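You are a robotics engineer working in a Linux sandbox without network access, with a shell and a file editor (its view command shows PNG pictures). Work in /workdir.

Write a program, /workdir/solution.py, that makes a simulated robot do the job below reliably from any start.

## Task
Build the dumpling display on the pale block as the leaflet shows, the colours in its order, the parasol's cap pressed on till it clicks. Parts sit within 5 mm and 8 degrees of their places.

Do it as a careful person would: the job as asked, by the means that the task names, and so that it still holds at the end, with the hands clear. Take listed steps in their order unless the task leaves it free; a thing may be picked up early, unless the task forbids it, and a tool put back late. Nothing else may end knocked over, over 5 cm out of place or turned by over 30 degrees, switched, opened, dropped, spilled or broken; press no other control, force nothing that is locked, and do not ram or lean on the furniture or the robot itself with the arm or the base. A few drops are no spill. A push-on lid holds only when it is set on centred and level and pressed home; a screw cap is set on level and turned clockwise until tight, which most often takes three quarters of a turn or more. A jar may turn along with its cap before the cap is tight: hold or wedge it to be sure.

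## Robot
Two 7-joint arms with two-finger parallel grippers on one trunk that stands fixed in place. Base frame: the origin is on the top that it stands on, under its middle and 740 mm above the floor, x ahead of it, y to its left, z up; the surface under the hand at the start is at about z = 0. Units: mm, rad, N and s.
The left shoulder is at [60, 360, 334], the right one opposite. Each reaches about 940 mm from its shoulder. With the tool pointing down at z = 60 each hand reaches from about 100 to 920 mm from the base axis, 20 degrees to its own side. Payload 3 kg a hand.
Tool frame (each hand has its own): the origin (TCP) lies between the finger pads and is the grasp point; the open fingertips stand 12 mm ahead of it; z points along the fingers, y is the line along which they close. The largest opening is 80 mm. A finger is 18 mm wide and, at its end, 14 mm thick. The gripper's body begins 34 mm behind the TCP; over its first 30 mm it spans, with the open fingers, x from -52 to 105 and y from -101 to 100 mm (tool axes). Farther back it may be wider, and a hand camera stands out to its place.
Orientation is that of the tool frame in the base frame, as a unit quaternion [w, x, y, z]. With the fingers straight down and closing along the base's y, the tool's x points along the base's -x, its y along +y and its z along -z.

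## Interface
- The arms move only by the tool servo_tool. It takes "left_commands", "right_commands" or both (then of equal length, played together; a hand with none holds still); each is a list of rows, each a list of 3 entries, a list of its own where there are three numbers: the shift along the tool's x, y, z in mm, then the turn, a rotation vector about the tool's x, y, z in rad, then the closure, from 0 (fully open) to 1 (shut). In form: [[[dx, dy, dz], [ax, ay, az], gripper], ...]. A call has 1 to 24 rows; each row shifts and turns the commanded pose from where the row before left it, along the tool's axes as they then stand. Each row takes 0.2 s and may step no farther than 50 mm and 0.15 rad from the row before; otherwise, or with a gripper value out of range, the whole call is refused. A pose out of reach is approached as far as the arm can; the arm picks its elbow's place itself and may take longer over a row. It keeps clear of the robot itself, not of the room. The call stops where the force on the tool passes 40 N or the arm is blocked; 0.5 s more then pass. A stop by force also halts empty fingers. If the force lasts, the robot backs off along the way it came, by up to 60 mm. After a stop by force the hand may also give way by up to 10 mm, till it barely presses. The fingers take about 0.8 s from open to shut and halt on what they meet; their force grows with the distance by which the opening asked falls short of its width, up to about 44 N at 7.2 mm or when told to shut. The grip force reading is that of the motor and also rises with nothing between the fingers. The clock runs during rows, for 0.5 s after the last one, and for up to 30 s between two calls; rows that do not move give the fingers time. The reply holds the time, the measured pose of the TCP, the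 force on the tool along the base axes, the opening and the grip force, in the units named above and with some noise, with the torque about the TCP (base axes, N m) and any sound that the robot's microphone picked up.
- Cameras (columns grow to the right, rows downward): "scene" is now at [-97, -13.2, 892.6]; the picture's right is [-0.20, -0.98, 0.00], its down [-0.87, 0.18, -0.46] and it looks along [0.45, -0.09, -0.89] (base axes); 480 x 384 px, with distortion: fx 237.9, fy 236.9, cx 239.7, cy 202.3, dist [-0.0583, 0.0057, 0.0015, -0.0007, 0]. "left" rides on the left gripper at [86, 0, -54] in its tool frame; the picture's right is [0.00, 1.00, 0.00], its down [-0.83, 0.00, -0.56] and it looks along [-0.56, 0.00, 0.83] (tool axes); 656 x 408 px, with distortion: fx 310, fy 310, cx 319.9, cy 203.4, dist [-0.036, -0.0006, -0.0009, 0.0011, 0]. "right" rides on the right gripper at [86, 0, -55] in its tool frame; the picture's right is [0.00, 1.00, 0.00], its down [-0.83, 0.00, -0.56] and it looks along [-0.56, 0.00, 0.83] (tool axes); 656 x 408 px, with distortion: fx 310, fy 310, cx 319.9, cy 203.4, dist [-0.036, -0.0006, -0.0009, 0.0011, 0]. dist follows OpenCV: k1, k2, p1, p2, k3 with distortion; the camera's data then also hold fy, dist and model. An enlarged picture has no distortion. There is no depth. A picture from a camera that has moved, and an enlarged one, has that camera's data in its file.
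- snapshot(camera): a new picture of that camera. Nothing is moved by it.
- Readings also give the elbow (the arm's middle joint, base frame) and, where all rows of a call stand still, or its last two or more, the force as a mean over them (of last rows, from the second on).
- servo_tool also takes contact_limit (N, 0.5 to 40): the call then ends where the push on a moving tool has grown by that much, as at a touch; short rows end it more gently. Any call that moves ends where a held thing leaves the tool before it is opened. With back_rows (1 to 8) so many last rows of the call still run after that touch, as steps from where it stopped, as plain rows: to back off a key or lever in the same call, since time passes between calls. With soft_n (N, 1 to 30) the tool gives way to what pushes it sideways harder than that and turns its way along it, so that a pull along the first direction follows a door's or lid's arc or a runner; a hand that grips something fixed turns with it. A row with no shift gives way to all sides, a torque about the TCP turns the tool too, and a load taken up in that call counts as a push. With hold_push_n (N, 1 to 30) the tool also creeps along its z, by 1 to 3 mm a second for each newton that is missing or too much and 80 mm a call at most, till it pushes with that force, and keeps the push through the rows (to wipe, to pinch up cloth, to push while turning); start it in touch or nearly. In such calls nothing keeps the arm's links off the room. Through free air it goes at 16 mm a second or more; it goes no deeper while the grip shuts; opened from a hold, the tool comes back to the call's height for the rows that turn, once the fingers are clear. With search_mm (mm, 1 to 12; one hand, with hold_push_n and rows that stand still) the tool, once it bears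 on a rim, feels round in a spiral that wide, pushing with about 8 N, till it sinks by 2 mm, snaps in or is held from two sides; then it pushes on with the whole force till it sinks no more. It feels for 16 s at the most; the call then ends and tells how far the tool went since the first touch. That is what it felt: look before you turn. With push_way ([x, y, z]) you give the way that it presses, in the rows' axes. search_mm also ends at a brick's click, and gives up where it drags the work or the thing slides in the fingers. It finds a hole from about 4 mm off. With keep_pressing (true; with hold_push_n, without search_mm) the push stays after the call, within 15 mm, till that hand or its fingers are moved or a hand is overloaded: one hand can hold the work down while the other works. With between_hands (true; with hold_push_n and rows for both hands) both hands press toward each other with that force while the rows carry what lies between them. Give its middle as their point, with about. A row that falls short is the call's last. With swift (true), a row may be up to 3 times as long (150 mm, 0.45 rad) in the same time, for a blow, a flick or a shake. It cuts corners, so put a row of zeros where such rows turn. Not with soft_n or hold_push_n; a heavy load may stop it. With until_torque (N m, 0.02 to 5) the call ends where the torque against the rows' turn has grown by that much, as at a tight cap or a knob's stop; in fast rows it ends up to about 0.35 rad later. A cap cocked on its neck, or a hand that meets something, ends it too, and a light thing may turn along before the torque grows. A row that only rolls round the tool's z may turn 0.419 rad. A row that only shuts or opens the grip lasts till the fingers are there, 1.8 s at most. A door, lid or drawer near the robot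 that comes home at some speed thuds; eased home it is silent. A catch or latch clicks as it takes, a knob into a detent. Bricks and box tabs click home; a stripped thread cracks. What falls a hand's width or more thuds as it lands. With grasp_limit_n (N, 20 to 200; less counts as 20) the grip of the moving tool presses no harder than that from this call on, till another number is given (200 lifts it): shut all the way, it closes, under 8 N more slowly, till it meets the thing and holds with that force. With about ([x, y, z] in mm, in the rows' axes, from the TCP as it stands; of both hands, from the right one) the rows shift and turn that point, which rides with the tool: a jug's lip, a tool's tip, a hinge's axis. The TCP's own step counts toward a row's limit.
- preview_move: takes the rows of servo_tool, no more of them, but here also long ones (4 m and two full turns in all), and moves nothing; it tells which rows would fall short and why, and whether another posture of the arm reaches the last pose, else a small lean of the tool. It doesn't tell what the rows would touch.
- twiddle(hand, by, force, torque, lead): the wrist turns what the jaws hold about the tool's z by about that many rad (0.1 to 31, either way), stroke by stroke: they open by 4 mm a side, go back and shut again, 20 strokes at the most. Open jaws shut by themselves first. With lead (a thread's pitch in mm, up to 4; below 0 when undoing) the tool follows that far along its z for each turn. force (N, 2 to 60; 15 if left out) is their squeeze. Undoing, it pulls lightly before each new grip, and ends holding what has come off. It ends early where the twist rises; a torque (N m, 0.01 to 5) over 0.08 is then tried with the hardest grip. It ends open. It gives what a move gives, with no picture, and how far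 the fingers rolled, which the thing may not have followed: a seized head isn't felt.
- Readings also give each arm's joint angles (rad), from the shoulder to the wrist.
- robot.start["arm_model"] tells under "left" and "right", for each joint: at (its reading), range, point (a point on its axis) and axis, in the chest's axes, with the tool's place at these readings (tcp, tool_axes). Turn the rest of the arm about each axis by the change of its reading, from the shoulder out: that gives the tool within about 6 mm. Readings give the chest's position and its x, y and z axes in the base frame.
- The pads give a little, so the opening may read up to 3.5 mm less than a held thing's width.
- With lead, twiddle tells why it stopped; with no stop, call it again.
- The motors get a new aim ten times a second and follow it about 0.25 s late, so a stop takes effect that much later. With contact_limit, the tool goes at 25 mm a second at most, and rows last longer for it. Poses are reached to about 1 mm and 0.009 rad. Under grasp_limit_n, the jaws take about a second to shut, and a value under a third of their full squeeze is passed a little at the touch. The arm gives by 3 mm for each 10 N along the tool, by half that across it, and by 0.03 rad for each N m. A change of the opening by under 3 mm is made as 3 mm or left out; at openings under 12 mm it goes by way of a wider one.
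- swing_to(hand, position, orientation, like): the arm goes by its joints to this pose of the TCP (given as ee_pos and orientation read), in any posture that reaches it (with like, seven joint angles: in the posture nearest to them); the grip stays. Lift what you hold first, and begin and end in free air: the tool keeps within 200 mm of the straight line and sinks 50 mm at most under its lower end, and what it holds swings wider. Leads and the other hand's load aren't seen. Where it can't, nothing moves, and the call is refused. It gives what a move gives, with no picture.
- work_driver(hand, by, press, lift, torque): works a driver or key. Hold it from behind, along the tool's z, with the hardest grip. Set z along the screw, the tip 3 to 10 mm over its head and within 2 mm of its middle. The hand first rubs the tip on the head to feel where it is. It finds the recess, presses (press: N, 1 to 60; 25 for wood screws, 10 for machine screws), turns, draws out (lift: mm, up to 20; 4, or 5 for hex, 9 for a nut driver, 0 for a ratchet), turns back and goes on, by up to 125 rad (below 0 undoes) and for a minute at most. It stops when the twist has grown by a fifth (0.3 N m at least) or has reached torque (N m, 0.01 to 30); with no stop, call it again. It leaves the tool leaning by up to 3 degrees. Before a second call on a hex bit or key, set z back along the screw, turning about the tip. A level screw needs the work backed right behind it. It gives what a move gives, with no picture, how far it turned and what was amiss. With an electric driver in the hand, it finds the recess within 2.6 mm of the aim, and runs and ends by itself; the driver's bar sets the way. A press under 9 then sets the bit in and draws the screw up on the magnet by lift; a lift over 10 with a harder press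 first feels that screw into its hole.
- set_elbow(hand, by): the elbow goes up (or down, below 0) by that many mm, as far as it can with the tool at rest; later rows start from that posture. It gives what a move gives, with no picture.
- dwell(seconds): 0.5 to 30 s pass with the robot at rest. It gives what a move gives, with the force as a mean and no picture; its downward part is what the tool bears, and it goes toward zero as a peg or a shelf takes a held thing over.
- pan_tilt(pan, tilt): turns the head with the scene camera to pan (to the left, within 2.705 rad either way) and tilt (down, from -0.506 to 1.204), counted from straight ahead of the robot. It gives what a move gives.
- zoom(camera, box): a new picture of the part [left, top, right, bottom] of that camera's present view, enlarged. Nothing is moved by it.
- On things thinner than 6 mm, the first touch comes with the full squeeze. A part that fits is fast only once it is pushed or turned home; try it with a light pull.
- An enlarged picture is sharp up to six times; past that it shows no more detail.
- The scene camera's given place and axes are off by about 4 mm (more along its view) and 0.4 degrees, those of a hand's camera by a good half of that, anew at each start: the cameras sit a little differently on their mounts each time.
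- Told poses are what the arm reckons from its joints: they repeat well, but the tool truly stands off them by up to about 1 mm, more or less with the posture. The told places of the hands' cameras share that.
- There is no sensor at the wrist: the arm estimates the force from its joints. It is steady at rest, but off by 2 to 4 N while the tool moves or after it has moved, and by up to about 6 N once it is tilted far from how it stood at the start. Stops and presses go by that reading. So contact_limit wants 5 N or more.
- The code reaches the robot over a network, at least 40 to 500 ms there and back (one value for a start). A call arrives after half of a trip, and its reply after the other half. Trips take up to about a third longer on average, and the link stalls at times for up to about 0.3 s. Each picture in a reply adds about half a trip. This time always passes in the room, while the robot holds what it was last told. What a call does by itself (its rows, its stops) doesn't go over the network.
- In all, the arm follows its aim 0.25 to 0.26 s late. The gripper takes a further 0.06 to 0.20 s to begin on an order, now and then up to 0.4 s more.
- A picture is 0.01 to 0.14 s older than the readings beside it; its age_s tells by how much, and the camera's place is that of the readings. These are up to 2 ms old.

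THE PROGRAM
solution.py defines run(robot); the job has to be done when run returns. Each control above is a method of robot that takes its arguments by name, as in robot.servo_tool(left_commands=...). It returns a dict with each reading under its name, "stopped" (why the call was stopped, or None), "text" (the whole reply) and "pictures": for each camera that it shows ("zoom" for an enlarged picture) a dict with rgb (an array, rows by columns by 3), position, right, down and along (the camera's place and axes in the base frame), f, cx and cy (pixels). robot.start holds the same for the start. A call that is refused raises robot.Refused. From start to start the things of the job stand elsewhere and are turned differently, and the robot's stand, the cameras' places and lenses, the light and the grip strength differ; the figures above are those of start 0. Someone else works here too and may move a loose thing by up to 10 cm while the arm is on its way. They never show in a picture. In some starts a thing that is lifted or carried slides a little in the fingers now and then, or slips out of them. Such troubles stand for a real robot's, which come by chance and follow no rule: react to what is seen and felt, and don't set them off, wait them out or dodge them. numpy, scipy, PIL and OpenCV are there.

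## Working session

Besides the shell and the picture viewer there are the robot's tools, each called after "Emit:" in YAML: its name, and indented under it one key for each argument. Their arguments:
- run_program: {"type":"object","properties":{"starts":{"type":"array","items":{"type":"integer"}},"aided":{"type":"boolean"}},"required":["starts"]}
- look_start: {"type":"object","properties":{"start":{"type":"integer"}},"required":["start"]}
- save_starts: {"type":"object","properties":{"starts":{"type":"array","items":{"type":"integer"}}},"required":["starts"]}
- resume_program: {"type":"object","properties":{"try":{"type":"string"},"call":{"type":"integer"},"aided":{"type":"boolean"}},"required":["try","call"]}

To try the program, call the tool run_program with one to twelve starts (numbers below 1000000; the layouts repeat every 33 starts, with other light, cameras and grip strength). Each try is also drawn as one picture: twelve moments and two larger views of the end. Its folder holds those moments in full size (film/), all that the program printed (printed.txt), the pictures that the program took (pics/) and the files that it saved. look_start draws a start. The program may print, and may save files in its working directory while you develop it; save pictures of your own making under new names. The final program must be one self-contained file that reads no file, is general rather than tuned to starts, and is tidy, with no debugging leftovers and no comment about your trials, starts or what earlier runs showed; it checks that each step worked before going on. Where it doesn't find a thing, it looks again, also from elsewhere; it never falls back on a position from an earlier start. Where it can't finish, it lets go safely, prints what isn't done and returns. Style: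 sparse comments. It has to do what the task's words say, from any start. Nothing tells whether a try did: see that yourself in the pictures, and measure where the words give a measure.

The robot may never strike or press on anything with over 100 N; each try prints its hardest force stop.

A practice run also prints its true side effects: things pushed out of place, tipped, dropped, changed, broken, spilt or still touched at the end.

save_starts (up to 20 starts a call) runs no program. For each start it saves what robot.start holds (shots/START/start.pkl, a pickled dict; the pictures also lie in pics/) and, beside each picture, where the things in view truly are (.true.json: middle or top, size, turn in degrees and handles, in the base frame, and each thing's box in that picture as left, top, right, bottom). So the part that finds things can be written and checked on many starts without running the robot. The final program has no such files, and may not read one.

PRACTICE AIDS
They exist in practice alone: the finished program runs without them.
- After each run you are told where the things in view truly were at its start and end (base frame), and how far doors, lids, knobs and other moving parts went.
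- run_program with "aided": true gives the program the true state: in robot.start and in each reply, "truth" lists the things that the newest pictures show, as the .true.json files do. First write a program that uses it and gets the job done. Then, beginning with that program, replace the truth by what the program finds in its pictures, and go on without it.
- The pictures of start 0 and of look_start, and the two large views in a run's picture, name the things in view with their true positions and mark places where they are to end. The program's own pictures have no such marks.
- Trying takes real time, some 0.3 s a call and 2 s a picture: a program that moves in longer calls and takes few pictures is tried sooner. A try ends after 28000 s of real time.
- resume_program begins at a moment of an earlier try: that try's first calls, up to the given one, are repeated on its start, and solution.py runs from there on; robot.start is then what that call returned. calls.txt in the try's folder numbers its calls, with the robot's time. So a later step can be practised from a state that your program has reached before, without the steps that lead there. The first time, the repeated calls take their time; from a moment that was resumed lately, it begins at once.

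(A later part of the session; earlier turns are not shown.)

```bash
cd /workdir; sed -n 1,300p dev/src/g_job.py
```

```text
# ---------------------------------------------------------------- the job

HOVER = 55
LET_GO = 108
SURE, CLEAR = .42, .62
EASY = 11
LOOKOUTS = [(400, 340, 600, -24), (380, 190, 520, -28), (360, 400, 480, -10)]


def room(back, side, floor=0):
    """The table, the walls ahead and to the right, and the robot's mast and feet."""
    return [box(HERE, 4000, 4000, -100, floor), box(shift(back + 192), 400, 4000, 0, 2000),
            box(shift(0, -side - 192), 4000, 400, 0, 2000), box(shift(-30), 200, 130, 0, 1000),
            drum(shift(60, 360), 80, 0, 140), drum(shift(60, -360), 80, 0, 140)]


def deck_around(T):
    return spot(T) * [1, 1, 0] + rectangle(125, 125, DECK)


class Thing:
    """Its seat is its pose on its base, or on the table if it has none; without a seat it is held or lost."""

    def __init__(self, name, shape):
        self.name, self.shape = name, shape
        self.base = self.seat = None

    @property
    def pose(self):
        return self.base.pose @ self.seat if self.base else self.seat

    @pose.setter
    def pose(self, T):
        self.seat = inv(self.base.pose) @ T if self.base else T

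    def hulls(self):
        return [apply(self.pose, corners) for corners in ([PAGE] if self.shape is LEAFLET else self.shape.corners)]


class Part(Thing):
    """A thing that belongs in the display, at its home: a base and a seat on it."""

    def __init__(self, kind, home, slot=None):
        super().__init__(kind.name, kind.shape)
        self.kind, self.home, self.slot = kind, home, slot
        self.base, self.seat = slot or (None, None)
        self.done = False
        self.failed = []

    @property
    def place(self):
        """Its pose in a perfect display."""
        base, seat = self.home
        return (base.place if isinstance(base, Part) else base.pose) @ seat


class Job:
    def __init__(self, robot):
        self.robot = robot
        self.arms = [Arm(robot, side) for side in ("left", "right")]
        self.lenses = {arm: View(robot.start["pictures"][arm.side]) for arm in self.arms}
        self.room = room(580, 535, floor=268)  # the least there is, until the walls are seen
        self.walls = None
        self.clicked = False
        self.fixtures = [Thing(name, shape) for name, shape in FIXTURES.items()]
        self.block, self.leaflet, self.tray, self.rack = self.fixtures
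        sticks = [Part(STICKS, (self.block, seat), (self.rack, slot)) for seat, slot in zip(STICK_SLOTS, RACK_STICKS)]
        dumplings = [Part(DUMPLINGS[colour], (stick, shift(z=SHOULDER + DUMPLING.length * row)))
                     for row, colours in enumerate(ROWS) for stick, colour in zip(sticks, colours)]
        sign = Part(SIGNS, (self.block, SIGN_SLOT), (self.rack, RACK_SIGN))
        self.pole = Part(POLES, (self.block, POLE_HOLE), (self.rack, RACK_POLE))
        self.canopy = Part(CANOPIES, (self.pole, shift(z=COLLAR - HUB_FOOT)))
        self.cap = Part(CAPS, (self.pole, shift(z=CAP_SEAT)))
        self.parts = [*sticks, *dumplings, sign, self.pole, self.canopy, self.cap]

    # ---- what stands where

    def things(self):
        return [thing for thing in self.fixtures + self.parts
                if thing.seat is not None and (thing.base is None or thing.base.seat is not None)]

    def riders(self, base):
        return [part for part in self.parts if part.base is base]

    def solids(self, but=()):
        return self.room + [(thing.pose @ T, half) for thing in self.things() if thing not in but
                            for T, half in thing.shape.solids]

    def other(self, arm):
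        return self.arms[1 - self.arms.index(arm)]

    def ground(self, step):
        """Places where a loose part may rest: on the table, or on the tray, the block or the rack."""
        places = table_grid(step).reshape(-1, 3)
        for thing, height in (self.tray, TRAY_FLOOR), (self.block, DECK), (self.rack, DECK):
            places[covers(thing.shape, thing.pose, places), 2] = height
        return places[(places[:, 0] < self.walls[0]) & (places[:, 1] > -self.walls[1])
                      & ~covers(LEAFLET, self.leaflet.pose, places, 10)]

    # ---- looking

    def look(self, arm, points=None, margin=0):
        """A picture from a hand camera, enlarged so as to just hold the points."""
        if points is None:
            return View(self.robot.snapshot(camera=arm.side)["pictures"][arm.side], arm)
        lens = self.lenses[arm]
        lens.told = arm.pose @ CAMERA
        lens.place(arm.mount)
        pixels = np.clip(lens.project(points), 0, lens.size)
        half = lens.size * np.clip(((np.ptp(pixels, axis=0) + 36 + 2 * margin) / lens.size).max(), 1 / 6, 1) / 2
        middle = np.clip((pixels.min(0) + pixels.max(0)) / 2, half, lens.size - half)
        frame = np.r_[middle - half, middle + half].round().astype(int).tolist()
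        return View(self.robot.zoom(camera=arm.side, box=frame)["pictures"]["zoom"], arm)

    def screens(self, view, things):
        """Hulls of the parts that may stand between the camera and these things."""
        def distance(thing):
            return norm(np.vstack(thing.hulls()) - view.eye, axis=1).min()

        arm, reach = view.arm, min(map(distance, things))
        held = [apply(view.tool @ arm.in_hand, hull) for hull in arm.held.shape.corners] if arm.held else []
        return held + [hull for part in self.things() if part in self.parts and part not in things
                       and (things[0] in self.fixtures or distance(part) < reach) and part is not things[0].base
                       for hull in part.hulls()]

    def fit(self, view, thing, about=None, slack=1):
        """Where a view shows a thing that should be near its pose, and how surely: just SURE if it is out of sight."""
        T, figure, things, floor = thing.pose, thing.shape, [thing], -np.inf
        if thing in self.fixtures:
            frame, spread = pose(about), (3, 3, .2, 0, 0, .012)
        elif thing.base in self.fixtures:
            things += self.riders(thing)
            figure = group(*[(member.shape, inv(T) @ member.pose) for member in things])
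            frame, spread, floor = T @ shift(z=11), (1.2, 1.2, .3, .02, .02, .02), DECK
        elif thing.base:
            frame, spread = T, (2, 2, 1.5, .02, .02, 0)
        else:
            yaw = 0 if T[2, 2] > .9 else min(.15, 4 / figure.length)
            frame, spread = pose(apply(T, Z * figure.length / 2)), (4, 4, .3, 0, 0, yaw)
        spread = np.multiply(spread, (slack, slack, 1, 1, 1, 1))
        behind = self.screens(view, things)
        if not in_sight(view, figure, T, behind, floor):
            return T, SURE
        return locate(view, figure, T, spread, frame, behind, floor)

    def refit(self, view, thing, about):
        """Measures a thing anew, after what it stands on."""
        if thing.base:
            with contextlib.suppress(Trouble):
                self.refit(view, thing.base, about)
        T, support = self.fit(view, thing, about)
        if support < SURE:
            raise Trouble(f"the {thing.name} is not where it was")
        thing.pose = T

    def turn_about(self, view, part):
        """Takes a part to lie end for end if that fits the view better, and tells whether it does."""
        before, support = part.pose, self.fit(view, part)[1]
        part.pose = before @ shift(z=part.shape.length) @ spin(Y, 180)
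        if self.fit(view, part)[1] > max(support, SURE) + .04:
            return True
        part.pose = before
        return False

    def refit_held(self, arm):
        """Measures how the part lies in the fingers; it may have slid, swung or rolled."""
        shape, guess = arm.held.shape, arm.pose @ arm.in_hand
        view = self.look(arm, apply(guess, np.vstack(shape.corners)), margin=12)
        if not in_sight(view, shape, guess):
            return
        frame = arm.pose @ pose(rotvec=Y * np.arctan2(*arm.in_hand[[0, 2], 2]))
        wide = 5, .8, 7, .15 if shape is DUMPLING else .008, .14, .4 if shape is STICK else .02
        snug, slid = (locate(view, shape, guess, spread, frame) for spread in ((1.2, .7, 1, .006, .012, .015), wide))
        T, support = slid if slid[1] > snug[1] + .03 else snug
        if support > SURE:
            arm.in_hand = inv(arm.pose) @ T

    def overview(self, lookout):
        for arm in self.arms:
            arm.open(0)
            self.park(arm, lookout)
        views = [View(self.robot.snapshot(camera="scene")["pictures"]["scene"]), *map(self.look, self.arms)]
        for view in views[1:]:
            if view.arm.table_tint is None:
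                view.arm.table_tint = table_tint(view)
        return views

    def find_fixtures(self, views):
        for k, thing in enumerate(self.fixtures):
            riders = [(part.shape, part.seat) for part in self.riders(thing) if thing is self.rack]
            others = [(other.shape, other.pose) for other in self.fixtures[:k] if other.seat is not None]
            T = find_fixture(views, thing.name, group((thing.shape, HERE), *riders), others)
            if T is not None and not (thing is self.block and thing.seat is not None and near(T, thing.pose, 8, 2)):
                thing.pose = T
        if any(thing.seat is None for thing in self.fixtures):
            return False
        if not self.walls:
            behind, foot = self.leaflet.hulls(), self.leaflet.pose[0, 3]
            back = find_wall(views[1:], X, foot + np.arange(80, 260, 4), np.arange(-520, 520, 10), behind)
            side = find_wall(views[1:], -Y, np.arange(480, 800, 4), np.arange(150, 600, 10), behind)
            self.walls, self.room = (back, side), room(back, side)
        return True

    def find_seated(self, part):
        """Looks for a part in its slot of the rack and at its home."""
        best, place = CLEAR if part.slot else SURE + .05, (None, None)
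        for part.base, part.seat in filter(None, (part.slot, part.home)):
            for arm in self.arms if part.base.seat is not None else ():
                view = self.look(arm, np.vstack(part.hulls()))
                T, support = self.fit(view, part, slack=1 if part.slot else 2)
                if support > best and (part.slot or has_tint(view, part.kind, T)):
                    best, place = support, (part.base, part.seat)
        part.base, part.seat = place

    def find_loose(self, views, parts):
        """Scans the table for parts of one kind, and takes a close look at each likely spot."""
        kind, ground = parts[0].kind, self.ground(2.5)
        behind = [hull for thing in self.things() if thing.base or thing is self.leaflet for hull in thing.hulls()]
        spots = [(merit, poses, view.arm) for view in views for merit, poses in scan(view, kind, ground, behind)]
        middle, found = Z * kind.shape.length / 2, []
        taken = [apply(part.pose, Z * part.shape.length / 2) for part in self.things() if part in self.parts]
        for _, poses, arm in sorted(spots, key=lambda likely: -likely[0])[:len(parts) + 6]:
            if sum(support > CLEAR for support, _ in found) == len(parts):
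                break
            if any(norm(place - apply(poses[0], middle)) < 18 for place in taken):
                continue
            view = self.look(arm, apply(np.array(poses), np.vstack(kind.shape.corners)).reshape(-1, 3))
            fits = []
            for parts[0].seat in poses:
                T, support = self.fit(view, parts[0], slack=.6)
                fits.append((support + .04 * (T[2, 2] > .9 and kind is not CAPS), T))
            support, T = max(fits, key=lambda fit: fit[0])
            parts[0].seat = None
            if support > SURE + .05 and has_tint(view, kind, T):
                found.append((support, T))
                taken.append(apply(T, middle))
        for part, (_, T) in zip(parts, sorted(found, key=lambda fit: -fit[0])):
            part.seat = T

    def survey(self, needed):
        """Finds the fixtures and all loose parts anew, from other lookouts too while a needed part is missing."""
        for part in self.parts:
            if part.base is None:
                part.seat = None
        for lookout in LOOKOUTS:
            views = self.overview(lookout)
            self.find_fixtures(views)
            for part in needed:
                if part.seat is None and (part.slot or part.failed):
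                    self.find_seated(part)
            missing = [part for part in self.parts if part.seat is None]
            for kind in dict.fromkeys(part.kind for part in missing):
                self.find_loose(views[1:], [part for part in missing if part.kind is kind])
            if all(part.seat is not None for part in needed):
                break

    def get_bearings(self):
        for arm in self.arms:
            arm.slide(shift(z=400 - arm.pose[2, 3]) @ arm.pose)
        if not any(self.find_fixtures(self.overview(lookout)) for lookout in LOOKOUTS):
            raise Trouble("block, leaflet, tray and rack are not all in sight")
        views = []
        for arm, side in zip(self.arms, (-1, 1)):
            self.park(self.other(arm))
            arm.open(80)
            for sector in 110, 25, -60:
                goals = np.array([[pose(apply(self.block.pose, (x, 0, DECK))) @ spin(Y, tilt)
                                   @ tool_pose(Z * 125, side * (sector + turn))]
                                  for x in (-60, 0, 60) for turn in (0, -18, 18) for tilt in (0, 12, 24)])
                with contextlib.suppress(Trouble):
                    self.go(arm, goals, 80)
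                    views.append(self.look(arm))
        self.block.pose = calibrate(views, self.block.pose)
        self.survey([part for part in self.parts if not part.slot])

    # ---- moving

    def go(self, arm, routes, opening, mates=()):
        """Takes the hand to the outer end of the best of these routes, and tells which that is."""
        solids, other = self.solids(), self.other(arm)
        rough = tightness(routes, opening, solids, self.solids(mates))
        cost, postures = rate(arm, routes, rough, solids, other.outline(other.q))
        for best in np.argsort(cost)[:min(5, np.isfinite(cost).sum())]:
            way = find_way(arm, postures[best], arm.hand(), solids, other.outline(other.q))
            if way and all(map(arm.swing, way[:-1])) and arm.swing(way[-1], routes[best, -1]):
                return best
        raise Awkward(f"no room for the {arm.side} hand")

    def park(self, arm, lookout=LOOKOUTS[0]):
        x, y, z, lean = lookout
        goal = tool_pose((x, y * np.sign(arm.shoulder[1]), z), 0, lean)
        if not near(arm.pose, goal, 6, 3):
            self.go(arm, goal[None, None], arm.width)
        if arm.parked is None:
            arm.parked = arm.outline(arm.q)

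    def taking(self, part, T, tool):
        """Routes to a part at the pose T, one for each of its turns, and what the fingers may touch."""
        return pose(np.outer([0, .5, 1], Z * HOVER)) @ (T @ part.kind.turns @ tool)[:, None], [part]
```

```bash
cd /workdir; sed -n 300,600p dev/src/g_job.py
```

```text
    def entry(self, part, base, seat):
        """Where the part is let go, and how far above that it is clear of its base."""
        T = base.pose @ seat if base else seat
        if part.shape is DUMPLING and base:
            T = base.pose @ shift(z=max(seat[2, 3] + 1, LET_GO))
        return T, base.shape.length - (inv(base.pose) @ T)[2, 3] if base else 0

    def giving(self, part, base, seat, tool):
        """Routes to a seat, one for each turn of the part, and what the fingers may touch."""
        T, depth = self.entry(part, base, seat)
        goals = T @ part.kind.turns @ tool
        routes = pose(np.outer([0, .5, 1], Z * (depth + 26))) @ goals[:, None]
        if part is self.canopy and base:  # it hovers aside, or it would hide the pole
            across = goals[:, :3, 0]
            aside = pose(unit(across * [1, 1, 0]) * -(56 + 33 * across[:, 2:]))
            routes = np.concatenate([routes, aside[:, None] @ routes[:, -1:]], 1)
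        return routes, [part]

    def choose(self, part, T, base, seat):
        """The cost, arm and grasp of the best way to bring a part from the pose T to a seat."""
        best = np.inf, None, None
        solids = self.solids([part])
        own = [(T @ piece, half) for piece, half in part.shape.solids]
        arms = sorted(self.arms, key=lambda arm: norm(spot(T) - arm.shoulder))
        options = [(grasp.bias + 3 * k + sum(1.5 + 3 * (g is grasp) for a, g in part.failed if a is arm), arm, grasp)
                   for k, arm in enumerate(arms) for grasp in part.kind.grasps]
        for cost, arm, grasp in sorted(options, key=lambda option: option[0]):
            if cost > best[0] - 2:
                break
            legs = []
            for (routes, mates), around in ((self.taking(part, T, grasp.tool), solids + own),
                                            (self.giving(part, base, seat, grasp.tool), solids)):
                if cost < best[0] - 2:
                    legs.append((routes, tightness(routes, grasp.opening, around, self.solids(mates)), around))
                    cost += legs[-1][1].min()
            for routes, rough, around in legs:
                cost += np.inf if cost >= best[0] - .5 else (
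                    rate(arm, routes, rough - rough.min(), around, self.other(arm).parked)[0].min())
            if cost < best[0]:
                best = cost, arm, grasp
        return best

    # ---- handling parts

    def check_hold(self, arm):
        if arm.width < arm.grasp.width / 2:
            part, arm.held = arm.held, None
            raise Trouble(f"the {part.name} slipped out")

    def approach(self, arm, part, grasp):
        """Hovers over a part and measures; gives its pose, turned as it is to be gripped."""
        arm.open(grasp.opening)
        for _ in range(3):
            planned = part.pose
            routes, mates = self.taking(part, planned, grasp.tool)
            turn = part.kind.turns[self.go(arm, routes, grasp.opening, mates)]
            around = deck_around(planned) if part.base else apply(planned, Z * 10) + ring(22, 0)
            view = self.look(arm, np.vstack([*part.hulls(), around]))
            if part is self.cap and not part.base and self.turn_about(view, part):
                raise Awkward("the cap points the other way")
            self.refit(view, part, spot(planned))
            if part.shape is DUMPLING and is_other_colour(view, part.kind, part.pose):
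                raise Trouble(f"this is no {part.name}")
            if near(planned @ turn @ grasp.tool, part.pose @ turn @ grasp.tool, 7, 8):
                break
        return part.pose @ turn

    def grip(self, arm, part, grasp):
        T = self.approach(arm, part, grasp)
        goal = T @ grasp.tool
        arm.slide(*[shift(z=height) @ goal for height in (HOVER - 12, 4, 2, 0)], step=7, contact_limit=9)
        if arm.pose[2, 3] < goal[2, 3] + 3:
            arm.open(0)
        if not -3 < arm.width - grasp.width < 1.5:
            arm.open(grasp.opening)
            arm.slide(shift(z=HOVER) @ goal)
            raise Trouble(f"the fingers did not get the {part.name}")
        arm.held, arm.grasp, arm.in_hand = part, grasp, inv(arm.pose) @ T
        part.base = part.seat = None
        arm.heard_click = False

    def take(self, arm, part, grasp):
        self.grip(arm, part, grasp)
        arm.slide(*[shift(z=height) @ arm.pose for height in (6, 14, 28, HOVER)])
        self.check_hold(arm)

    def aim(self, arm, base, seat):
        """Hovers over a seat and measures; gives the tool's pose for letting go and the way up from there."""
        part = arm.held
        for _ in range(3):
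            routes, mates = self.giving(part, base, seat, inv(arm.in_hand))
            self.check_hold(arm)
            best = self.go(arm, routes, arm.grasp.opening, mates)
            self.check_hold(arm)
            T, depth = self.entry(part, base, seat)
            self.refit_held(arm)
            if base:
                view = self.look(arm, np.vstack([deck_around(T), *(base.hulls() if base in self.parts else ())]))
                self.refit(view, base, spot(T))
            T, depth = self.entry(part, base, seat)
            goal = T @ part.kind.turns[best] @ inv(arm.in_hand)
            if near(goal, routes[best, 0], 8, 5):
                break
        return goal, T[:3, 2] if base else Z, depth

    def give(self, arm, base, seat):
        part = arm.held
        for attempt in range(7):
            goal, up, depth = self.aim(arm, base, seat)
            turn = 2.4 * attempt
            goal = shift(*np.array([np.cos(turn), np.sin(turn)]) * .3 * max(0, attempt - 1)) @ goal
            arm.settle(pose(up * (depth + 6)) @ goal, spot(arm.in_hand), .8 if part.shape is DUMPLING else .3)
            self.check_hold(arm)
            seated = not (part.shape is DUMPLING and base)
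            arm.slide(pose(up * -3 * seated) @ goal, step=3 if seated else 5, contact_limit=8)
            self.check_hold(arm)
            if (spot(arm.pose) - spot(goal)) @ up < max(depth / 3, 4):
                break
            arm.slide(pose(up * (depth + 26)) @ goal)
        else:
            raise Trouble(f"the {part.name} does not go in")
        self.release(arm, base, seat, max(depth + 26, HOVER))

    def press_cap(self, arm):
        for force in 20, 32:
            if not arm.heard_click:
                arm.slide(pose(self.pole.pose[:3, 2] * -16) @ arm.pose, step=1.5, contact_limit=force)
        self.clicked = arm.heard_click

    def tops_off(self, part, base):
        return base in self.parts and part is [rider for rider in self.parts if rider.home[0] is base][-1]

    def release(self, arm, base, seat, rise):
        """Lets go and draws back. Sticks and pole have play in the block: their last part stands them upright."""
        part = arm.held
        if part is self.cap and base and not self.clicked:
            self.press_cap(arm)
        if self.tops_off(part, base):
            arm.slide(base.place @ inv(base.pose) @ arm.pose, step=2, contact_limit=8)
            base.base, base.seat = base.home
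        arm.let_go()
        part.base, part.seat = base, seat
        arm.slide(pose((base.pose[:3, 2] if base else Z) * rise) @ arm.pose)

    def confirm(self, arm, part):
        """Checks that a part sits where it was put, and tells how far it is beside its place in the display."""
        around = deck_around(part.pose) if part.base else spot(part.pose) + ring(20, 0)
        view = self.look(arm, np.vstack([*part.hulls(), around]))
        if part.base:
            with contextlib.suppress(Trouble):
                self.refit(view, part.base, spot(part.pose))
        T, support = self.fit(view, part)
        if support < SURE or norm(spot(T) - spot(part.pose)) > 5 or angle(T[:3, 2], part.pose[:3, 2]) > 6:
            raise Trouble(f"the {part.name} is not seen in its place")
        if part.base in self.fixtures:
            part.pose = T
        middle = Z * part.shape.length / 2
        return norm((apply(T, middle) - apply(part.place, middle))[:2])

    def finish(self, arm, part, grasp):
        """Confirms a part, and takes hold of it again while its stack leans or the cap has not clicked."""
        base, seat = part.base, part.seat
        for tries_left in range(3, -1, -1):
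            leaning = self.confirm(arm, part) > 3.2 and self.tops_off(part, base)
            loose = part is self.cap and base and not self.clicked
            if not (tries_left and (leaning or loose)):
                break
            self.grip(arm, part, grasp)
            self.release(arm, base, seat, HOVER)
        if loose:
            raise Trouble("the cap did not click")

    def move(self, part, base, seat):
        _, arm, grasp = self.choose(part, part.pose, base, seat)
        origin = part.base, part.seat
        try:
            if not arm:
                raise Trouble(f"there is no way to bring the {part.name} to its place")
            self.park(self.other(arm))
            if base and part.base is base:
                self.approach(arm, part, grasp)
            else:
                self.take(arm, part, grasp)
                self.give(arm, base, seat)
            self.finish(arm, part, grasp)
        except Trouble as trouble:
            part.failed.append((arm, grasp))
            if arm and arm.held:
                self.put_back(arm, *origin)
            if not isinstance(trouble, Awkward):
                part.base = part.seat = None
            raise

    def put_back(self, arm, base, seat):
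        with contextlib.suppress(Trouble):
            self.give(arm, base, seat)
        for _ in range(3):
            with contextlib.suppress(Trouble):
                self.set_down(arm)
        if arm.held:
            raise Hopeless(f"the {arm.held.name} can't be put down")

    def free_places(self, count):
        """Places on the bare table, the roomiest first."""
        places = self.ground(40)
        places = places[(places[:, 0] > 180) & (np.abs(places[:, 1]) < 480) & (places[:, 2] == 0)]
        space = sum(clearance(np.c_[places + Z * 20, np.full(len(places), radius)][:, None], self.solids()[1:])
                    for radius in (30, 60, 90))
        merits = space - norm(places - [350, 0, 0], axis=1) / 20
        return places[peaks(merits - merits.min(), places, 90, count)]

    def set_down(self, arm):
        if not arm.held:
            return
        level = pose(-apply(arm.pose, spot(arm.in_hand))) @ arm.pose
        lowest = min(apply(level @ arm.in_hand, np.vstack(arm.held.shape.corners))[:, 2].min(),
                     carry(level, hand_spheres(arm.width))[:, 2].min() - 10)
        goals = (pose(self.free_places(8) - Z * lowest)[:, None] @ turns(30) @ level).reshape(-1, 4, 4)
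        best = self.go(arm, pose(np.outer([0, 1], Z * 26)) @ goals[:, None], arm.grasp.opening)
        self.give(arm, None, goals[best] @ arm.in_hand)

    @contextlib.contextmanager
    def supposing(self, parts):
        """For planning: as if these parts were at home."""
        before = [(part.base, part.seat) for part in parts]
        for part in parts:
            part.base, part.seat = part.home
        yield
        for part, place in zip(parts, before):
            part.base, part.seat = place

    def restage(self, part):
        """Lays a part elsewhere if that is easier than bringing it home from where it lies, when its turn comes."""
        earlier = [other for other in self.parts[:self.parts.index(part)] if not other.done]
        with self.supposing(earlier):
            limit = min(self.choose(part, part.pose, *part.home)[0] - 3, 28)
        if limit < EASY or self.choose(part, part.pose, None, part.pose)[0] > 2 * limit:
            return
        rests = [rest for rest in part.kind.rests if abs(rest[2, 2] - part.pose[2, 2]) < .5]
        for place in self.free_places(5):
            stages = [pose(place) @ rest for rest in rests[::1 + len(rests) // 13]]
            with self.supposing(earlier):
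                costs = [self.choose(part, stage, *part.home)[0] for stage in stages]
            for i in np.argsort(costs)[:4]:
                if costs[i] < EASY and self.choose(part, part.pose, None, stages[i])[0] < limit:
                    return self.move(part, None, stages[i])

    def look_ahead(self):
        """Moves canopy and cap while there is still room to get at them."""
        for part in self.canopy, self.cap:
            if part.base is None and part.seat is not None:
                try:
                    self.restage(part)
                except Trouble as trouble:
                    print(f"{part.name}: {trouble}")

    def install(self, part):
        for _ in range(6):
            try:
                if part.seat is None:
                    self.survey([part])
                if part.seat is None:
                    break
                if part.base is None:
                    self.restage(part)
                self.move(part, *part.home)
                part.done = True
                return
            except Trouble as trouble:
                print(f"{part.name}: {trouble}")
        raise Trouble(f"the {part.name} could not be " + ("found" if part.seat is None else "put in its place"))

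    def leave(self):
        for arm in self.arms:
            with contextlib.suppress(Trouble):
                self.set_down(arm)
                self.park(arm)


def run(robot):
    job = Job(robot)
    try:
        job.get_bearings()
        for _, parts in itertools.groupby(job.parts, lambda part: part.shape):
            job.look_ahead()
            for part in parts:
                job.install(part)
    except (Trouble, Hopeless, robot.Refused) as trouble:
        print(f"Stopped: {trouble}. Not done:", ", ".join(part.name for part in job.parts if not part.done))
    job.leave()
```

```bash
cd /workdir; cat dev/rec.py dev/tail.py dev/st.py dev/tr.sh dev/fits.py dev/t5.py dev/ed.py; ls runs
```

```text
# ---- dev only
import pickle, time
class Rec:
    def __init__(s, robot):
        s.robot = robot; s.start = robot.start; s.Refused = robot.Refused; s.log = []; s.t0 = time.time()
    def __getattr__(s, name):
        def call(**kw):
            t = time.time()
            try:
                r = getattr(s.robot, name)(**kw)
            except s.robot.Refused as e:
                s.log.append((name, kw, str(e), time.time() - t)); raise
            c = dict(r); c['pictures'] = {k: dict(v, rgb=cv2.imencode('.png', v['rgb'])[1]) for k, v in r.get('pictures', {}).items()}
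            s.log.append((name, kw, c, time.time() - t))
            return r
        return call
    def save(s):
        pickle.dump((s.start, s.log), open('log.pkl', 'wb'))
        print('calls', len(s.log), 'real', round(time.time() - s.t0), 'in calls', round(sum(l[3] for l in s.log)))

RESUME = None
np.set_printoptions(precision=1, suppress=True, linewidth=200)
def six(T): return np.r_[spot(T), np.degrees(rotvec_of(T))]
_run = run
def run(robot):
    r = Rec(robot); out = open('trace.txt', 'w'); states = {}; fits = []
    base0 = 0
    if RESUME:
        folder, base0 = RESUME
        s0 = pickle.load(open(f'/workdir/runs/{folder}/log.pkl', 'rb'))[0]
        r.start = dict(s0, **{k: v for k, v in robot.start.items() if k != 'pictures'})
    def now():
        for l in r.log[::-1]:
            if isinstance(l[2], dict) and 't' in l[2]: return l[2]['t']
        return 0
    def say(*a): print(len(r.log) + base0, f'{now():.0f}s', *a, file=out, flush=True)
    def wrap(cls, name, before=None, after=None):
        f = getattr(cls, name)
        def g(*a, **k):
            c = before(*a, **k) if before else None
            try: v = f(*a, **k)
            except Trouble as e:
                say('  !!', name, e); raise
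            if after: after(c, v, *a, **k)
            return v
        setattr(cls, name, g)
    def fit_after(c, v, j, view, thing, *a, **k):
        fits.append((len(r.log) + base0, thing.name, c, v[0], v[1]))
        if not quiet: say('   fit', thing.name, f'{v[1]:.2f}', 'd', spot(v[0]) - spot(c), np.degrees(rotvec_of(v[0] @ inv(c))))
    quiet = []
    wrap(Job, 'fit', lambda j, v, t, *a, **k: t.pose, fit_after)
    wrap(Job, 'find_loose', lambda *a: quiet.append(1), lambda c, v, j, vs, ps: (quiet.clear(), [say('  found', p.name, None if p.seat is None else (spot(p.pose), p.pose[:3, 2])) for p in ps]))
    wrap(Job, 'find_fixtures', None, lambda c, v, j, vs: say(' fixtures', *[f'{t.name} {None if t.seat is None else six(t.pose)[[0, 1, 5]]}' for t in j.fixtures], j.walls))
    def held_after(c, v, j, a):
        fits.append((len(r.log) + base0, a.held.name, a.pose @ c, a.pose @ a.in_hand, -1))
        say('   held', 'd', spot(a.in_hand) - spot(c), np.degrees(rotvec_of(a.in_hand @ inv(c))))
    wrap(Job, 'refit_held', lambda j, a: a.in_hand, held_after)
    def save_state(j, *a):
        T = j.fixtures + j.parts
        states[len(r.log) + base0] = dict(things=[(None if t.base is None else T.index(t.base), t.seat, getattr(t, 'done', 0)) for t in T],
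            arms=[(a.mount, a.table_tint, a.parked, a.closure) for a in j.arms], walls=j.walls, room=j.room)
    wrap(Job, 'install', lambda j, p: (save_state(j), say('INSTALL', j.parts.index(p), p.name)))
    wrap(Job, 'look_ahead', save_state)
    wrap(Job, 'grip', lambda j, a, p, g: say(' take', p.name, a.side, six(g.tool), 'at', spot(p.pose)), lambda c, v, j, a, p, g: say(' took w', a.width, 'inhand', six(a.in_hand)))
    wrap(Job, 'give', lambda j, a, b, s: say(' give', a.held.name, b and b.name))
    wrap(Job, 'confirm', None, lambda c, v, j, a, p: say('   beside', round(v, 1), 'base', None if p.base is None else (inv(j.block.pose) @ p.base.pose)[:2, 2] * 57.3))
    wrap(Job, 'survey', lambda j, n: say('SURVEY', len(n)))
    wrap(Job, 'get_bearings', None, lambda c, v, j: say('mounts', *[a.mount * [1, 1, 1, 57, 57, 57] for a in j.arms], 'block', six(j.block.pose)))
    wrap(Arm, 'settle', None, lambda c, v, a, g, p, w: say('   settled', apply(a.pose, p) - apply(g, p)))
    def slide_after(c, v, a, *g, **k):
        if 'contact_limit' in k or v: say('   slide', k.get('contact_limit'), 'STOP' if v else '', 'off', spot(a.pose) - spot(g[-1]), 'F', r.log[-1][2][a.side + '_contact_force'], 'w', a.width, r.log[-1][2].get('heard', ''))
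    wrap(Arm, 'slide', None, slide_after)
    wrap(Arm, 'swing', None, lambda c, v, a, q, *g: v or say('   refused', a.side, np.round(q * 10), spot(a.tcp(q))))
    if RESUME:
        _install = Job.install; Job.install = lambda j, p: p.done or _install(j, p)
        def get_bearings(j):
            s = pickle.load(open(f'/workdir/runs/{folder}/states.pkl', 'rb'))[0][base0]; T = j.fixtures + j.parts
            for t, (b, seat, done) in zip(T, s['things']): t.base, t.seat, t.done = None if b is None else T[b], seat, done
            for a, x in zip(j.arms, s['arms']): a.mount, a.table_tint, a.parked, a.closure = x
            j.walls, j.room = s['walls'], s['room']
        Job.get_bearings = get_bearings
    try: _run(r)
    finally:
        for k, l in enumerate(r.log):
            if isinstance(l[2], dict) and 'heard' in l[2]: print('heard', k + 1 + base0, l[2]['heard'])
        r.save(); pickle.dump((states, fits), open('states.pkl', 'wb')); print('robot time', round(now()))
import sys; sys.path.insert(0,'/workdir')
from dev.fits import *
def job_at(spec,key,call=None):
    run,*st=map(int,spec.split(':'))
    d=glob.glob(f'/workdir/runs/{run:03d}_start{st[0] if st else "*"}')[0]
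    s0,log=pickle.load(open(d+'/log.pkl','rb'))[:2]; states,fits=pickle.load(open(d+'/states.pkl','rb'))
    j=Job(Rb(s0)); s=states[key]; T=j.fixtures+j.parts
    for t,(b,seat,done) in zip(T,s['things']): t.base,t.seat,t.done=None if b is None else T[b],seat,done
    for a,x in zip(j.arms,s['arms']): a.mount,a.table_tint,a.parked,a.closure=x
    j.walls,j.room=s['walls'],s['room']
    r=[l[2] for l in log[:call or key] if isinstance(l[2],dict) and 'left_ee_pos' in l[2]][-1]
    for a in j.arms: a.read(r)
    return j
grep -v -e '  found [gbwyp][rhei]' /workdir/runs/$1*/trace.txt | sed 's/np.float64//g; s/np.int64//g; s/array//g; s/  */ /g; s/ dumpling//' | cut -c1-150
# python3 - RUN[:START] CALL[:k] ... : draws the fits made on these calls
import sys; sys.path.insert(0,'/workdir')
from dev.lib import *
def load(spec):
    run,*st=map(int,spec.split(':'))
    get,V,arms,log=views_of(run,*st)
    states,fits=pickle.load(open(glob.glob(f'/workdir/runs/{run:03d}_start{st[0] if st else "*"}/states.pkl')[0],'rb'))
    s=states[max(states)]
    for a,x in zip(arms.values(),s['arms']): a.mount,a.table_tint=x[:2]
    return get,V,arms,log,states,fits
SH=dict(stick=STICK,sign=SIGN,pole=POLE,canopy=CANOPY,cap=CAP,**FIXTURES)
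def tile(ims,w=3,out='/tmp/o.png'):
    ims=ims+[ims[0]*0]*(-len(ims)%w); cv2.imwrite(out,np.vstack([np.hstack(ims[i:i+w]) for i in range(0,len(ims),w)]))
if __name__=='__main__':
    get,V,arms,log,states,fits=load(sys.argv[1]); ims=[]; b0=min(states) if min(states)>100 else 0
    for c in map(int,sys.argv[2:]):
        v=get(c-b0); F=[f for f in fits if f[0]==c]
        if len(F)>4:
            print(c,[(round(f[4],2),f[3][:3,2].round(1).tolist()) for f in F]); F=[max(F,key=lambda f:f[4])]
        im=show(v,[(SH.get(n,DUMPLING),T) for _,n,T0,T,s in F],k=1)
        im=cv2.resize(im,(656,408)); cv2.putText(im,f'{c} '+' '.join(f'{n[:6]} {s:.2f}' for _,n,_,_,s in F),(5,20),0,.6,(255,255,0),2); ims.append(im)
    tile(ims,2 if len(ims)<=4 else 3)
# offline planning over surveyed layouts
import sys; sys.path.insert(0,'/workdir')
from dev.t4 import *
FF=pickle.load(open('/tmp/fix.pkl','rb'))
def job_for(st,run):
    get,V,arms,log=views_of(run,st); tr,th=truth(st,log); F=FF[st]
    r=Rb(pickle.load(open(f'shots/{st}/start.pkl','rb'))); j=Job(r)
    for a in j.arms: a.read([x for n,k,x,t in log if n=='swing_to'][-1]); a.parked=a.outline(a.q)
    for t in j.fixtures: t.seat=F[t.name]
    back=F['block'][0,3]+388; side=F['wall']; j.walls=back,side
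    j.room=room(back,side)
    B=[t for t in th if 'dump' in t['name']]
    for p in j.parts:
        if p.shape is DUMPLING: t=next(t for t in B if t['name']==p.name); B.remove(t); p.seat=shift(*t['centre'][:2],4)
    j.canopy.seat=F['canopy']; j.cap.seat=F['cap']
    if j.cap.seat[2,2]>.9: j.cap.seat=j.cap.seat@CAPS.rests[3]
    return j
def name(g): z=g.tool[:3,2]; return f"{np.degrees(np.arcsin(-g.tool[2,0])) if abs(z[2])>.01 else -90*np.sign(g.tool[2,0]):.0f}"+('e' if g.width==40 else '')
if __name__=='__main__':
  for st in map(int,sys.argv[1:]):
    j=job_for(st,14 if st<3 else 15); t0=time.time(); print(st,end=': ')
    for p in j.parts:
        Ts=[p.pose]+([p.pose@shift(z=10)@spin(Y,180)@shift(z=-10)] if p is j.cap else [])
        for T in Ts:
            c,a,g=j.choose(p,T,*p.home); print(f"{p.name[:2] if not p.shape is DUMPLING else ''}{a.side[0].upper() if a else '-'}{name(g) if g else ''}:{c:.0f}",end=' ')
        p.base,p.seat=p.home
    print(round(time.time()-t0),'s',flush=True)
A,B,C,D,E_,F,G=[f'/workdir/dev/src/{n}.py' for n in 'a_geom b_parts c_arm d_plan e_vision f_find g_job'.split()]
def sub(f,a,b,new):
    s=open(f).read(); i=s.index(a); j=s.index(b,i) if b else len(s); open(f,'w').write(s[:i]+new+s[j:])
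def rep(f,a,new):
    s=open(f).read(); assert a in s,(f,a); open(f,'w').write(s.replace(a,new))
002_start1
004_start3
005_start3
006_start3
007_start3
008_start3
009_start3
010_start3
011_start3
012_start3
013_start3
014_start0
014_start1
014_start2
015_start10
015_start11
015_start14
015_start17
015_start20
015_start26
015_start28
015_start30
015_start4
015_start5
015_start8
016_start4
017_start11
018_start11
019_start11
020_start5
021_start6
022_start6
```

```bash
cd /workdir; dev/tr.sh 022 | sed -n '/INSTALL 16/,$p' | head -220; ls /tmp/fix.pkl; cat runs/022_start6/printed.txt
```

```text
346 572s INSTALL 16 sign
347 576s take sign right [ 0. 0. 70. 100.8 -100.8 41.8] at [ 387.3 -316. 17.7]
350 580s fit rack 0.66 d [-1. -1.1 0.3] [0. 0. 0.]
350 580s fit sign 0.86 d [-0. -0.1 0. ] [ 0. -0.3 -0.2]
351 583s slide 9 off [ 0. -0.6 -0.2] F [-3.6, -1.4, -0.4] w 52.1 
352 585s took w 39.7 inhand [ -49.6 0.6 49.2 -100.9 100.7 -42. ]
353 586s give sign block
353 586s !! give no room for the right hand
353 586s give sign rack
355 587s held d [ 0.2 -0.1 0.5] [-0.4 0.4 -0.6]
356 587s fit rack 0.62 d [-0.7 -0. 0.2] [0. 0. 0.]
357 590s settled [-0. 0.2 0.4]
358 592s slide 8 STOP off [0.9 0.6 2.4] F [-2.0, -1.4, -1.6] w 39.7 
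361 598s take sign left [ -8. 0. 74. 0. 165. 0.] at [ 385.5 -317.1 18.1]
365 603s fit rack 0.62 d [ 0.3 -0.5 0.1] [ 0. 0. -0.1]
365 603s fit sign 0.87 d [-1. 0.4 -0.1] [-0.4 -0.1 -0. ]
366 607s slide 9 off [-0.3 0. -0.1] F [0.9, 1.5, 0.4] w 26.0 
367 608s took w 5.6 inhand [ 11.4 0.4 73.6 0.3 -165. 0.1]
368 610s give sign block
368 610s !! give no room for the left hand
368 610s give sign rack
370 614s held d [14.7 -0.1 11.6] [-0. 9.2 -0. ]
371 614s fit rack 0.62 d [ 0.2 -0.4 -0. ] [0. 0. 0.]
373 616s held d [-5.7 -0.7 2.1] [ 0.1 -2.9 -0.2]
374 616s fit rack 0.63 d [-0.6 0.5 0.5] [0. 0. 0.2]
375 618s settled [-0.2 -0.1 -0.3]
376 620s slide 8 off [-0.4 -1. 3.3] F [2.5, 3.2, 5.8] w 5.3 
378 624s take sign left [ 8. 0. 74. 0. 165. 0.] at [ 385.4 -317.6 18.7]
380 625s fit rack 0.62 d [ 0.7 -0.1 -0.3] [ 0. 0. -0.2]
380 625s fit sign 0.85 d [-0.9 -0.2 0. ] [-0.1 0.1 -0.3]
381 629s slide 9 off [-0.2 -0.1 0.5] F [2.2, 0.9, 1.7] w 26.4 
382 630s took w 5.6 inhand [ 27.1 0.7 69.8 0.6 -165. 0.5]
383 632s give sign block
383 632s !! give no room for the left hand
383 632s give sign rack
385 636s held d [-0. -0.5 -0.6] [ 0.4 0.3 -0.1]
386 636s fit rack 0.65 d [-0.5 -0.1 0.1] [0. 0. 0.2]
390 641s settled [ 0.1 -0.1 1. ]
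391 643s slide 8 off [ 0.6 -0.8 3.3] F [0.8, 2.8, 6.7] w 5.6 
395 652s take sign right [ 0. 0. 70. 100.8 100.8 -41.8] at [ 385.5 -317.7 18.5]
398 658s fit rack 0.62 d [ 1.8 0.9 -0.4] [ 0. 0. -0.3]
398 658s fit sign 0.75 d [-1.4 -0.3 -0.3] [-0. -0.2 -0. ]
399 662s slide 9 off [ 0.7 -0.2 0.4] F [-3.9, -1.1, -0.4] w 51.8 
400 664s took w 39.7 inhand [ 49.3 -0.7 50.2 -101. -100.7 41.6]
401 665s give sign block
401 665s !! give no room for the right hand
401 665s give sign rack
403 666s held d [-0.7 0.5 0.6] [ 0.2 -0.2 -0.8]
404 666s fit rack 0.78 d [-0.6 -0.5 -0.4] [0. 0. 0.2]
407 670s settled [ 0.1 0.3 -0.4]
408 672s slide 8 STOP off [ 0.7 -0.3 14.9] F [-2.4, -0.9, -1.4] w 39.7 
411 674s held d [-0.5 0.3 0.2] [-0.2 -0.4 0.4]
412 674s fit rack 0.83 d [-0.2 0.2 -0.2] [ 0. 0. -0.2]
416 679s settled [ 0.5 -0.3 0.3]
417 681s slide 8 STOP off [ 0.6 -0.1 14.8] F [-2.1, -1.5, -1.4] w 39.7 
420 682s held d [-0.4 0.2 0.5] [-0.1 -0.2 0.1]
421 682s fit rack 0.82 d [ 0.1 0.2 -0.2] [ 0. 0. -0.4]
425 688s settled [-0.4 -0.1 0. ]
426 690s slide 8 STOP off [ 0.4 -0.2 3.2] F [-1.7, -0.6, -0.1] w 39.7 
430 700s take sign left [ 0. 0. 74. 0. 150. 0.] at [ 387.5 -316.9 17.3]
433 705s fit rack 0.62 d [-0.5 -3. 0.2] [ 0. 0. -0.]
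433 705s fit sign 0.86 d [1.3 0.8 0.1] [ 0.9 0.5 -0.1]
434 708s slide 9 off [-0.5 -0.1 -0.2] F [0.9, 2.3, 1.4] w 26.4 
435 709s took w 5.6 inhand [ 37.2 0.2 63.7 0.2 -149.7 -0.3]
436 711s give sign block
436 711s !! give no room for the left hand
436 711s give sign rack
438 716s held d [ 1.1 -0.8 -2.3] [-0.3 0.3 -0.3]
439 716s fit rack 0.59 d [-0.1 -0.3 0.2] [ 0. 0. -0.1]
443 721s settled [0.5 0.3 0.5]
444 723s slide 8 STOP off [ 0. 0.2 18. ] F [1.6, 2.6, 0.5] w 5.6 
447 724s held d [-0.4 0.6 0. ] [ 0.1 -0. 0.3]
448 724s fit rack 0.55 d [-0.1 1.4 0.2] [ 0. 0. -0.]
450 728s settled [-0.1 0.2 0.3]
451 730s slide 8 STOP off [0.1 0. 4.8] F [3.4, 3.4, 1.3] w 5.6 
455 739s take sign right [ -8. 0. 74. 173.9 -0. 46.6] at [ 386.9 -318.8 17.9]
458 743s fit rack 0.64 d [1.5 1.5 0.1] [ 0. 0. -0.]
458 743s fit sign 0.88 d [-0.8 -0.9 -0. ] [ 0.1 -0.2 0. ]
459 747s slide 9 off [0.2 0.1 1.1] F [-0.2, -2.2, -1.5] w 25.7 
460 748s took w 5.6 inhand [-30.3 0.3 69.2 173.8 0. 46.2]
461 750s give sign block
464 755s held d [0.4 0.2 0.2] [-0.1 0.1 0. ]
465 755s fit block 0.84 d [0.2 0.9 0.1] [0. 0. 0.]
469 760s settled [ 0. -0.5 -0.2]
470 762s slide 8 STOP off [ 0. 0.7 13.8] F [-2.4, -1.9, -3.1] w 5.6 
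473 764s held d [ 0.5 0.1 -0.1] [-0. 0.2 -0. ]
474 764s fit block 0.85 d [-0.1 -0.1 0.1] [ 0. 0. -0.]
478 769s settled [0.5 0. 0.6]
479 771s slide 8 STOP off [-0.3 0.3 3. ] F [-1.6, -1.1, -1.6] w 5.6 
482 774s fit block 0.97 d [ 0.2 -0.3 0.1] [0. 0. 0.]
482 774s fit sign 0.93 d [-0.5 -0.1 0. ] [-0.3 0.4 -0.1]
482 774s beside 0.2 base [0. 0.]
482 774s INSTALL 17 pole
482 774s take pole right [ 0. 0. 168. 0. 180. 0.] at [ 434.4 -397. 10. ]
485 780s fit rack 0.67 d [-1.1 2. -0.1] [ 0. 0. -0.]
485 780s fit pole 0.81 d [-0.8 -0.4 -0. ] [-0. 0.1 0. ]
486 784s slide 9 off [-0.3 0.6 -0.9] F [1.3, -0.7, -0.6] w 26.4 
487 785s took w 5.3 inhand [ -0.6 -0.1 167.2 0.1 180. -0.1]
488 786s give pole block
490 788s held d [-1.1 -0.3 -0.1] [ 0.1 -0.4 0. ]
491 788s fit block 0.74 d [ 0.4 1. -0. ] [0. 0. 0.]
495 794s settled [ 0.2 -1. 0.3]
496 797s slide 8 STOP off [ 0.8 -0.2 2.8] F [0.7, -0.5, 0.0] w 5.3 
499 800s fit block 0.99 d [0.2 0.4 0. ] [ 0. 0. -0.]
499 800s fit pole 0.78 d [-0.5 -0.6 -0. ] [-0. 0. 0.]
499 800s beside 0.7 base [0. 0.]
499 800s INSTALL 18 canopy
499 800s take canopy right [ 0. 0. 35.4 -0. -165. -0. ] at [185.9 -59.7 0. ]
503 808s fit canopy 0.57 d [ 0.5 -1.2 -0. ] [0. 0. 0.]
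504 812s slide 9 off [-0. 0.2 0.4] F [-0.6, -1.7, -1.0] w 36.3 
505 813s took w 16.1 inhand [ -9. 0. 34.6 0. 165.2 0.3]
506 814s give canopy pole
506 814s !! give no room for the right hand
506 814s give canopy None
509 824s held d [ 0.3 0.4 -0.8] [-0.2 -0.6 -0.1]
511 827s settled [-0.2 -0.1 -0.3]
512 828s slide 8 STOP off [-0.1 -0.8 3.9] F [-1.0, -1.7, 2.0] w 16.1 
514 831s take canopy right [ 0. 0. 35.4 0. 165. 0. ] at [185.9 -59.7 0. ]
514 831s !! grip no room for the right hand
516 843s take canopy left [ 0. 0. 33.5 0. 180. 0. ] at [185.9 -59.7 0. ]
520 853s fit canopy 0.58 d [-5.1 1.2 0.1] [0. 0. 0.]
521 857s slide 9 off [0.4 0.3 0.3] F [2.0, 0.5, 0.3] w 36.3 
522 858s took w 16.4 inhand [ -0.3 0.4 33.9 0.5 179.8 -0. ]
523 859s give canopy pole
527 868s held d [ 0.5 0. -1.3] [ 0.2 -0.8 -0.4]
528 868s fit block 0.42 d [0. 0. 0.] [ 0. 0. -0.]
528 868s fit pole 0.87 d [-1.6 -0.7 -0.1] [ 0.2 -0.2 -0.1]
531 873s settled [ 0. -0.1 -0.6]
532 878s slide 8 STOP off [ 0.3 -1.6 4. ] F [1.1, 0.9, 1.7] w 16.4 
535 881s fit block 0.42 d [0. 0. 0.] [ 0. 0. -0.]
535 881s fit pole 0.61 d [-1.3 -1. 0.2] [-0.2 0.5 0.3]
535 881s fit canopy 0.64 d [0.5 0.1 1. ] [ 0. 0.1 -0. ]
535 881s beside 3.0 base [-0. 0.3]
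535 881s INSTALL 19 cap
536 886s take cap right [ -8.9 0. 14. 0. 120. 0. ] at [ 585. -331.3 8. ]
540 890s fit cap 0.87 d [ 0.2 -1.1 0.1] [ 0. 0. -0.]
540 890s fit cap 0.46 d [-0.3 -0.3 -0. ] [ 0. 0. -0.]
540 890s fit cap 0.87 d [ 0.2 -1.1 0.1] [ 0. 0. -0.]
541 894s slide 9 off [-0.2 -0. 0.2] F [0.9, 1.3, -0.3] w 37.2 
542 896s took w 14.9 inhand [ 7.5 0.2 14.8 0. -119.9 -0.2]
543 897s give cap pole
546 904s held d [ 1.4 0.7 -0.5] [-0.2 0.3 -0.1]
547 904s fit block 0.42 d [0. 0. 0.] [ 0. 0. -0.]
547 904s fit pole 0.59 d [ 1.1 -1. -0.2] [-0.5 0.5 -0.1]
551 909s settled [-0.4 0.6 0.3]
552 911s slide 8 STOP off [0.4 0.3 2.4] F [-1.5, -0.2, -0.9] w 14.9 snap
553 912s slide 8 off [-0.7 -0.7 -0.4] F [0.0, 0.1, -1.1] w 14.9 
556 915s fit block 0.42 d [0. 0. 0.] [ 0. 0. -0.]
556 915s fit pole 0.64 d [-1.7 -2. -0.1] [0.3 1.7 0.1]
556 915s fit cap 0.87 d [-1.1 0.6 -0.6] [-0. 0.1 0. ]
556 915s beside 3.5 base [0.3 1.7]
556 915s take cap right [ -8.9 0. 14. 0. 120. 0. ] at [ 381.1 -198.9 184.7]
558 917s fit block 0.42 d [0. 0. 0.] [ 0. 0. -0.]
558 917s fit pole 0.64 d [-1.2 -1.2 -0.5] [-0.6 0.1 0. ]
558 917s fit cap 0.42 d [0. 0. 0.] [-0. 0. -0.]
559 920s slide 9 off [-0.6 0.4 -0.8] F [-0.8, 1.5, 0.4] w 36.0 
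560 922s took w 14.9 inhand [ 7.5 0.4 13.9 0.5 -119.7 -0.2]
561 923s slide 8 off [ 0.5 -0.2 -0.4] F [-2.8, -0.8, -1.3] w 14.9 
564 926s fit block 0.42 d [0. 0. 0.] [ 0. 0. -0.]
564 926s fit pole 0.63 d [-2.3 -1.8 -0.1] [0.5 1.8 0.1]
564 926s fit cap 0.42 d [0. 0. 0.] [ 0. 0. -0.]
564 926s beside 4.8 base [0.5 1.8]
564 926s take cap right [ -8.9 0. 14. 0. 120. 0. ] at [ 380.9 -199.3 184.7]
566 927s fit block 0.42 d [0. 0. 0.] [ 0. 0. -0.]
566 927s fit pole 0.68 d [-2.1 -0.8 -0.3] [-0.3 0.4 -0.1]
566 927s fit cap 0.42 d [0. 0. 0.] [ 0. -0. -0.]
567 931s slide 9 off [-0. -0.2 0.3] F [-2.5, 1.5, 1.2] w 36.0 
568 932s took w 14.9 inhand [ 8. -0.2 15. -0.2 -120. 0. ]
569 934s slide 8 off [ 0.2 -0.6 -0.4] F [-2.3, -1.2, -0.4] w 14.9 
572 937s fit block 0.42 d [0. 0. 0.] [ 0. 0. -0.]
572 937s fit pole 0.70 d [-2. -1.8 -0.2] [0.4 1.8 0.1]
572 937s fit cap 0.42 d [0. 0. 0.] [-0. -0. -0.]
572 937s beside 4.8 base [0.4 1.8]
572 937s take cap right [ -8.9 0. 14. 0. 120. 0. ] at [ 381.2 -198.9 184.6]
574 938s fit block 0.42 d [0. 0. 0.] [ 0. 0. -0.]
574 938s fit pole 0.70 d [-2.3 -0.6 -0.3] [-0.4 0.4 -0. ]
574 938s fit cap 0.42 d [0. 0. 0.] [ 0. -0. -0.]
575 942s slide 9 off [-0. -0.4 -0.5] F [-2.0, 2.3, -1.6] w 36.0 
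576 943s took w 14.9 inhand [ 7.3 -0.5 14.6 0.3 -119.8 -0.6]
577 944s slide 8 off [ 0. -0.1 0. ] F [-0.7, 0.8, -1.6] w 14.9 
580 947s fit block 0.42 d [0. 0. 0.] [ 0. 0. -0.]
580 947s fit pole 0.65 d [-3.2 -1.9 -0.4] [ 0.2 2. -0. ]
580 947s fit cap 0.42 d [0. 0. 0.] [-0. -0. -0.]
580 947s beside 4.2 base [0.2 2. ]
/tmp/fix.pkl
sign: no room for the right hand
sign: no room for the left hand
sign: no room for the left hand
sign: no room for the right hand
sign: no room for the left hand
canopy: no room for the right hand
canopy: no room for the right hand
heard 552 snap
calls 471 real 1187 in calls 1069
robot time 952
```

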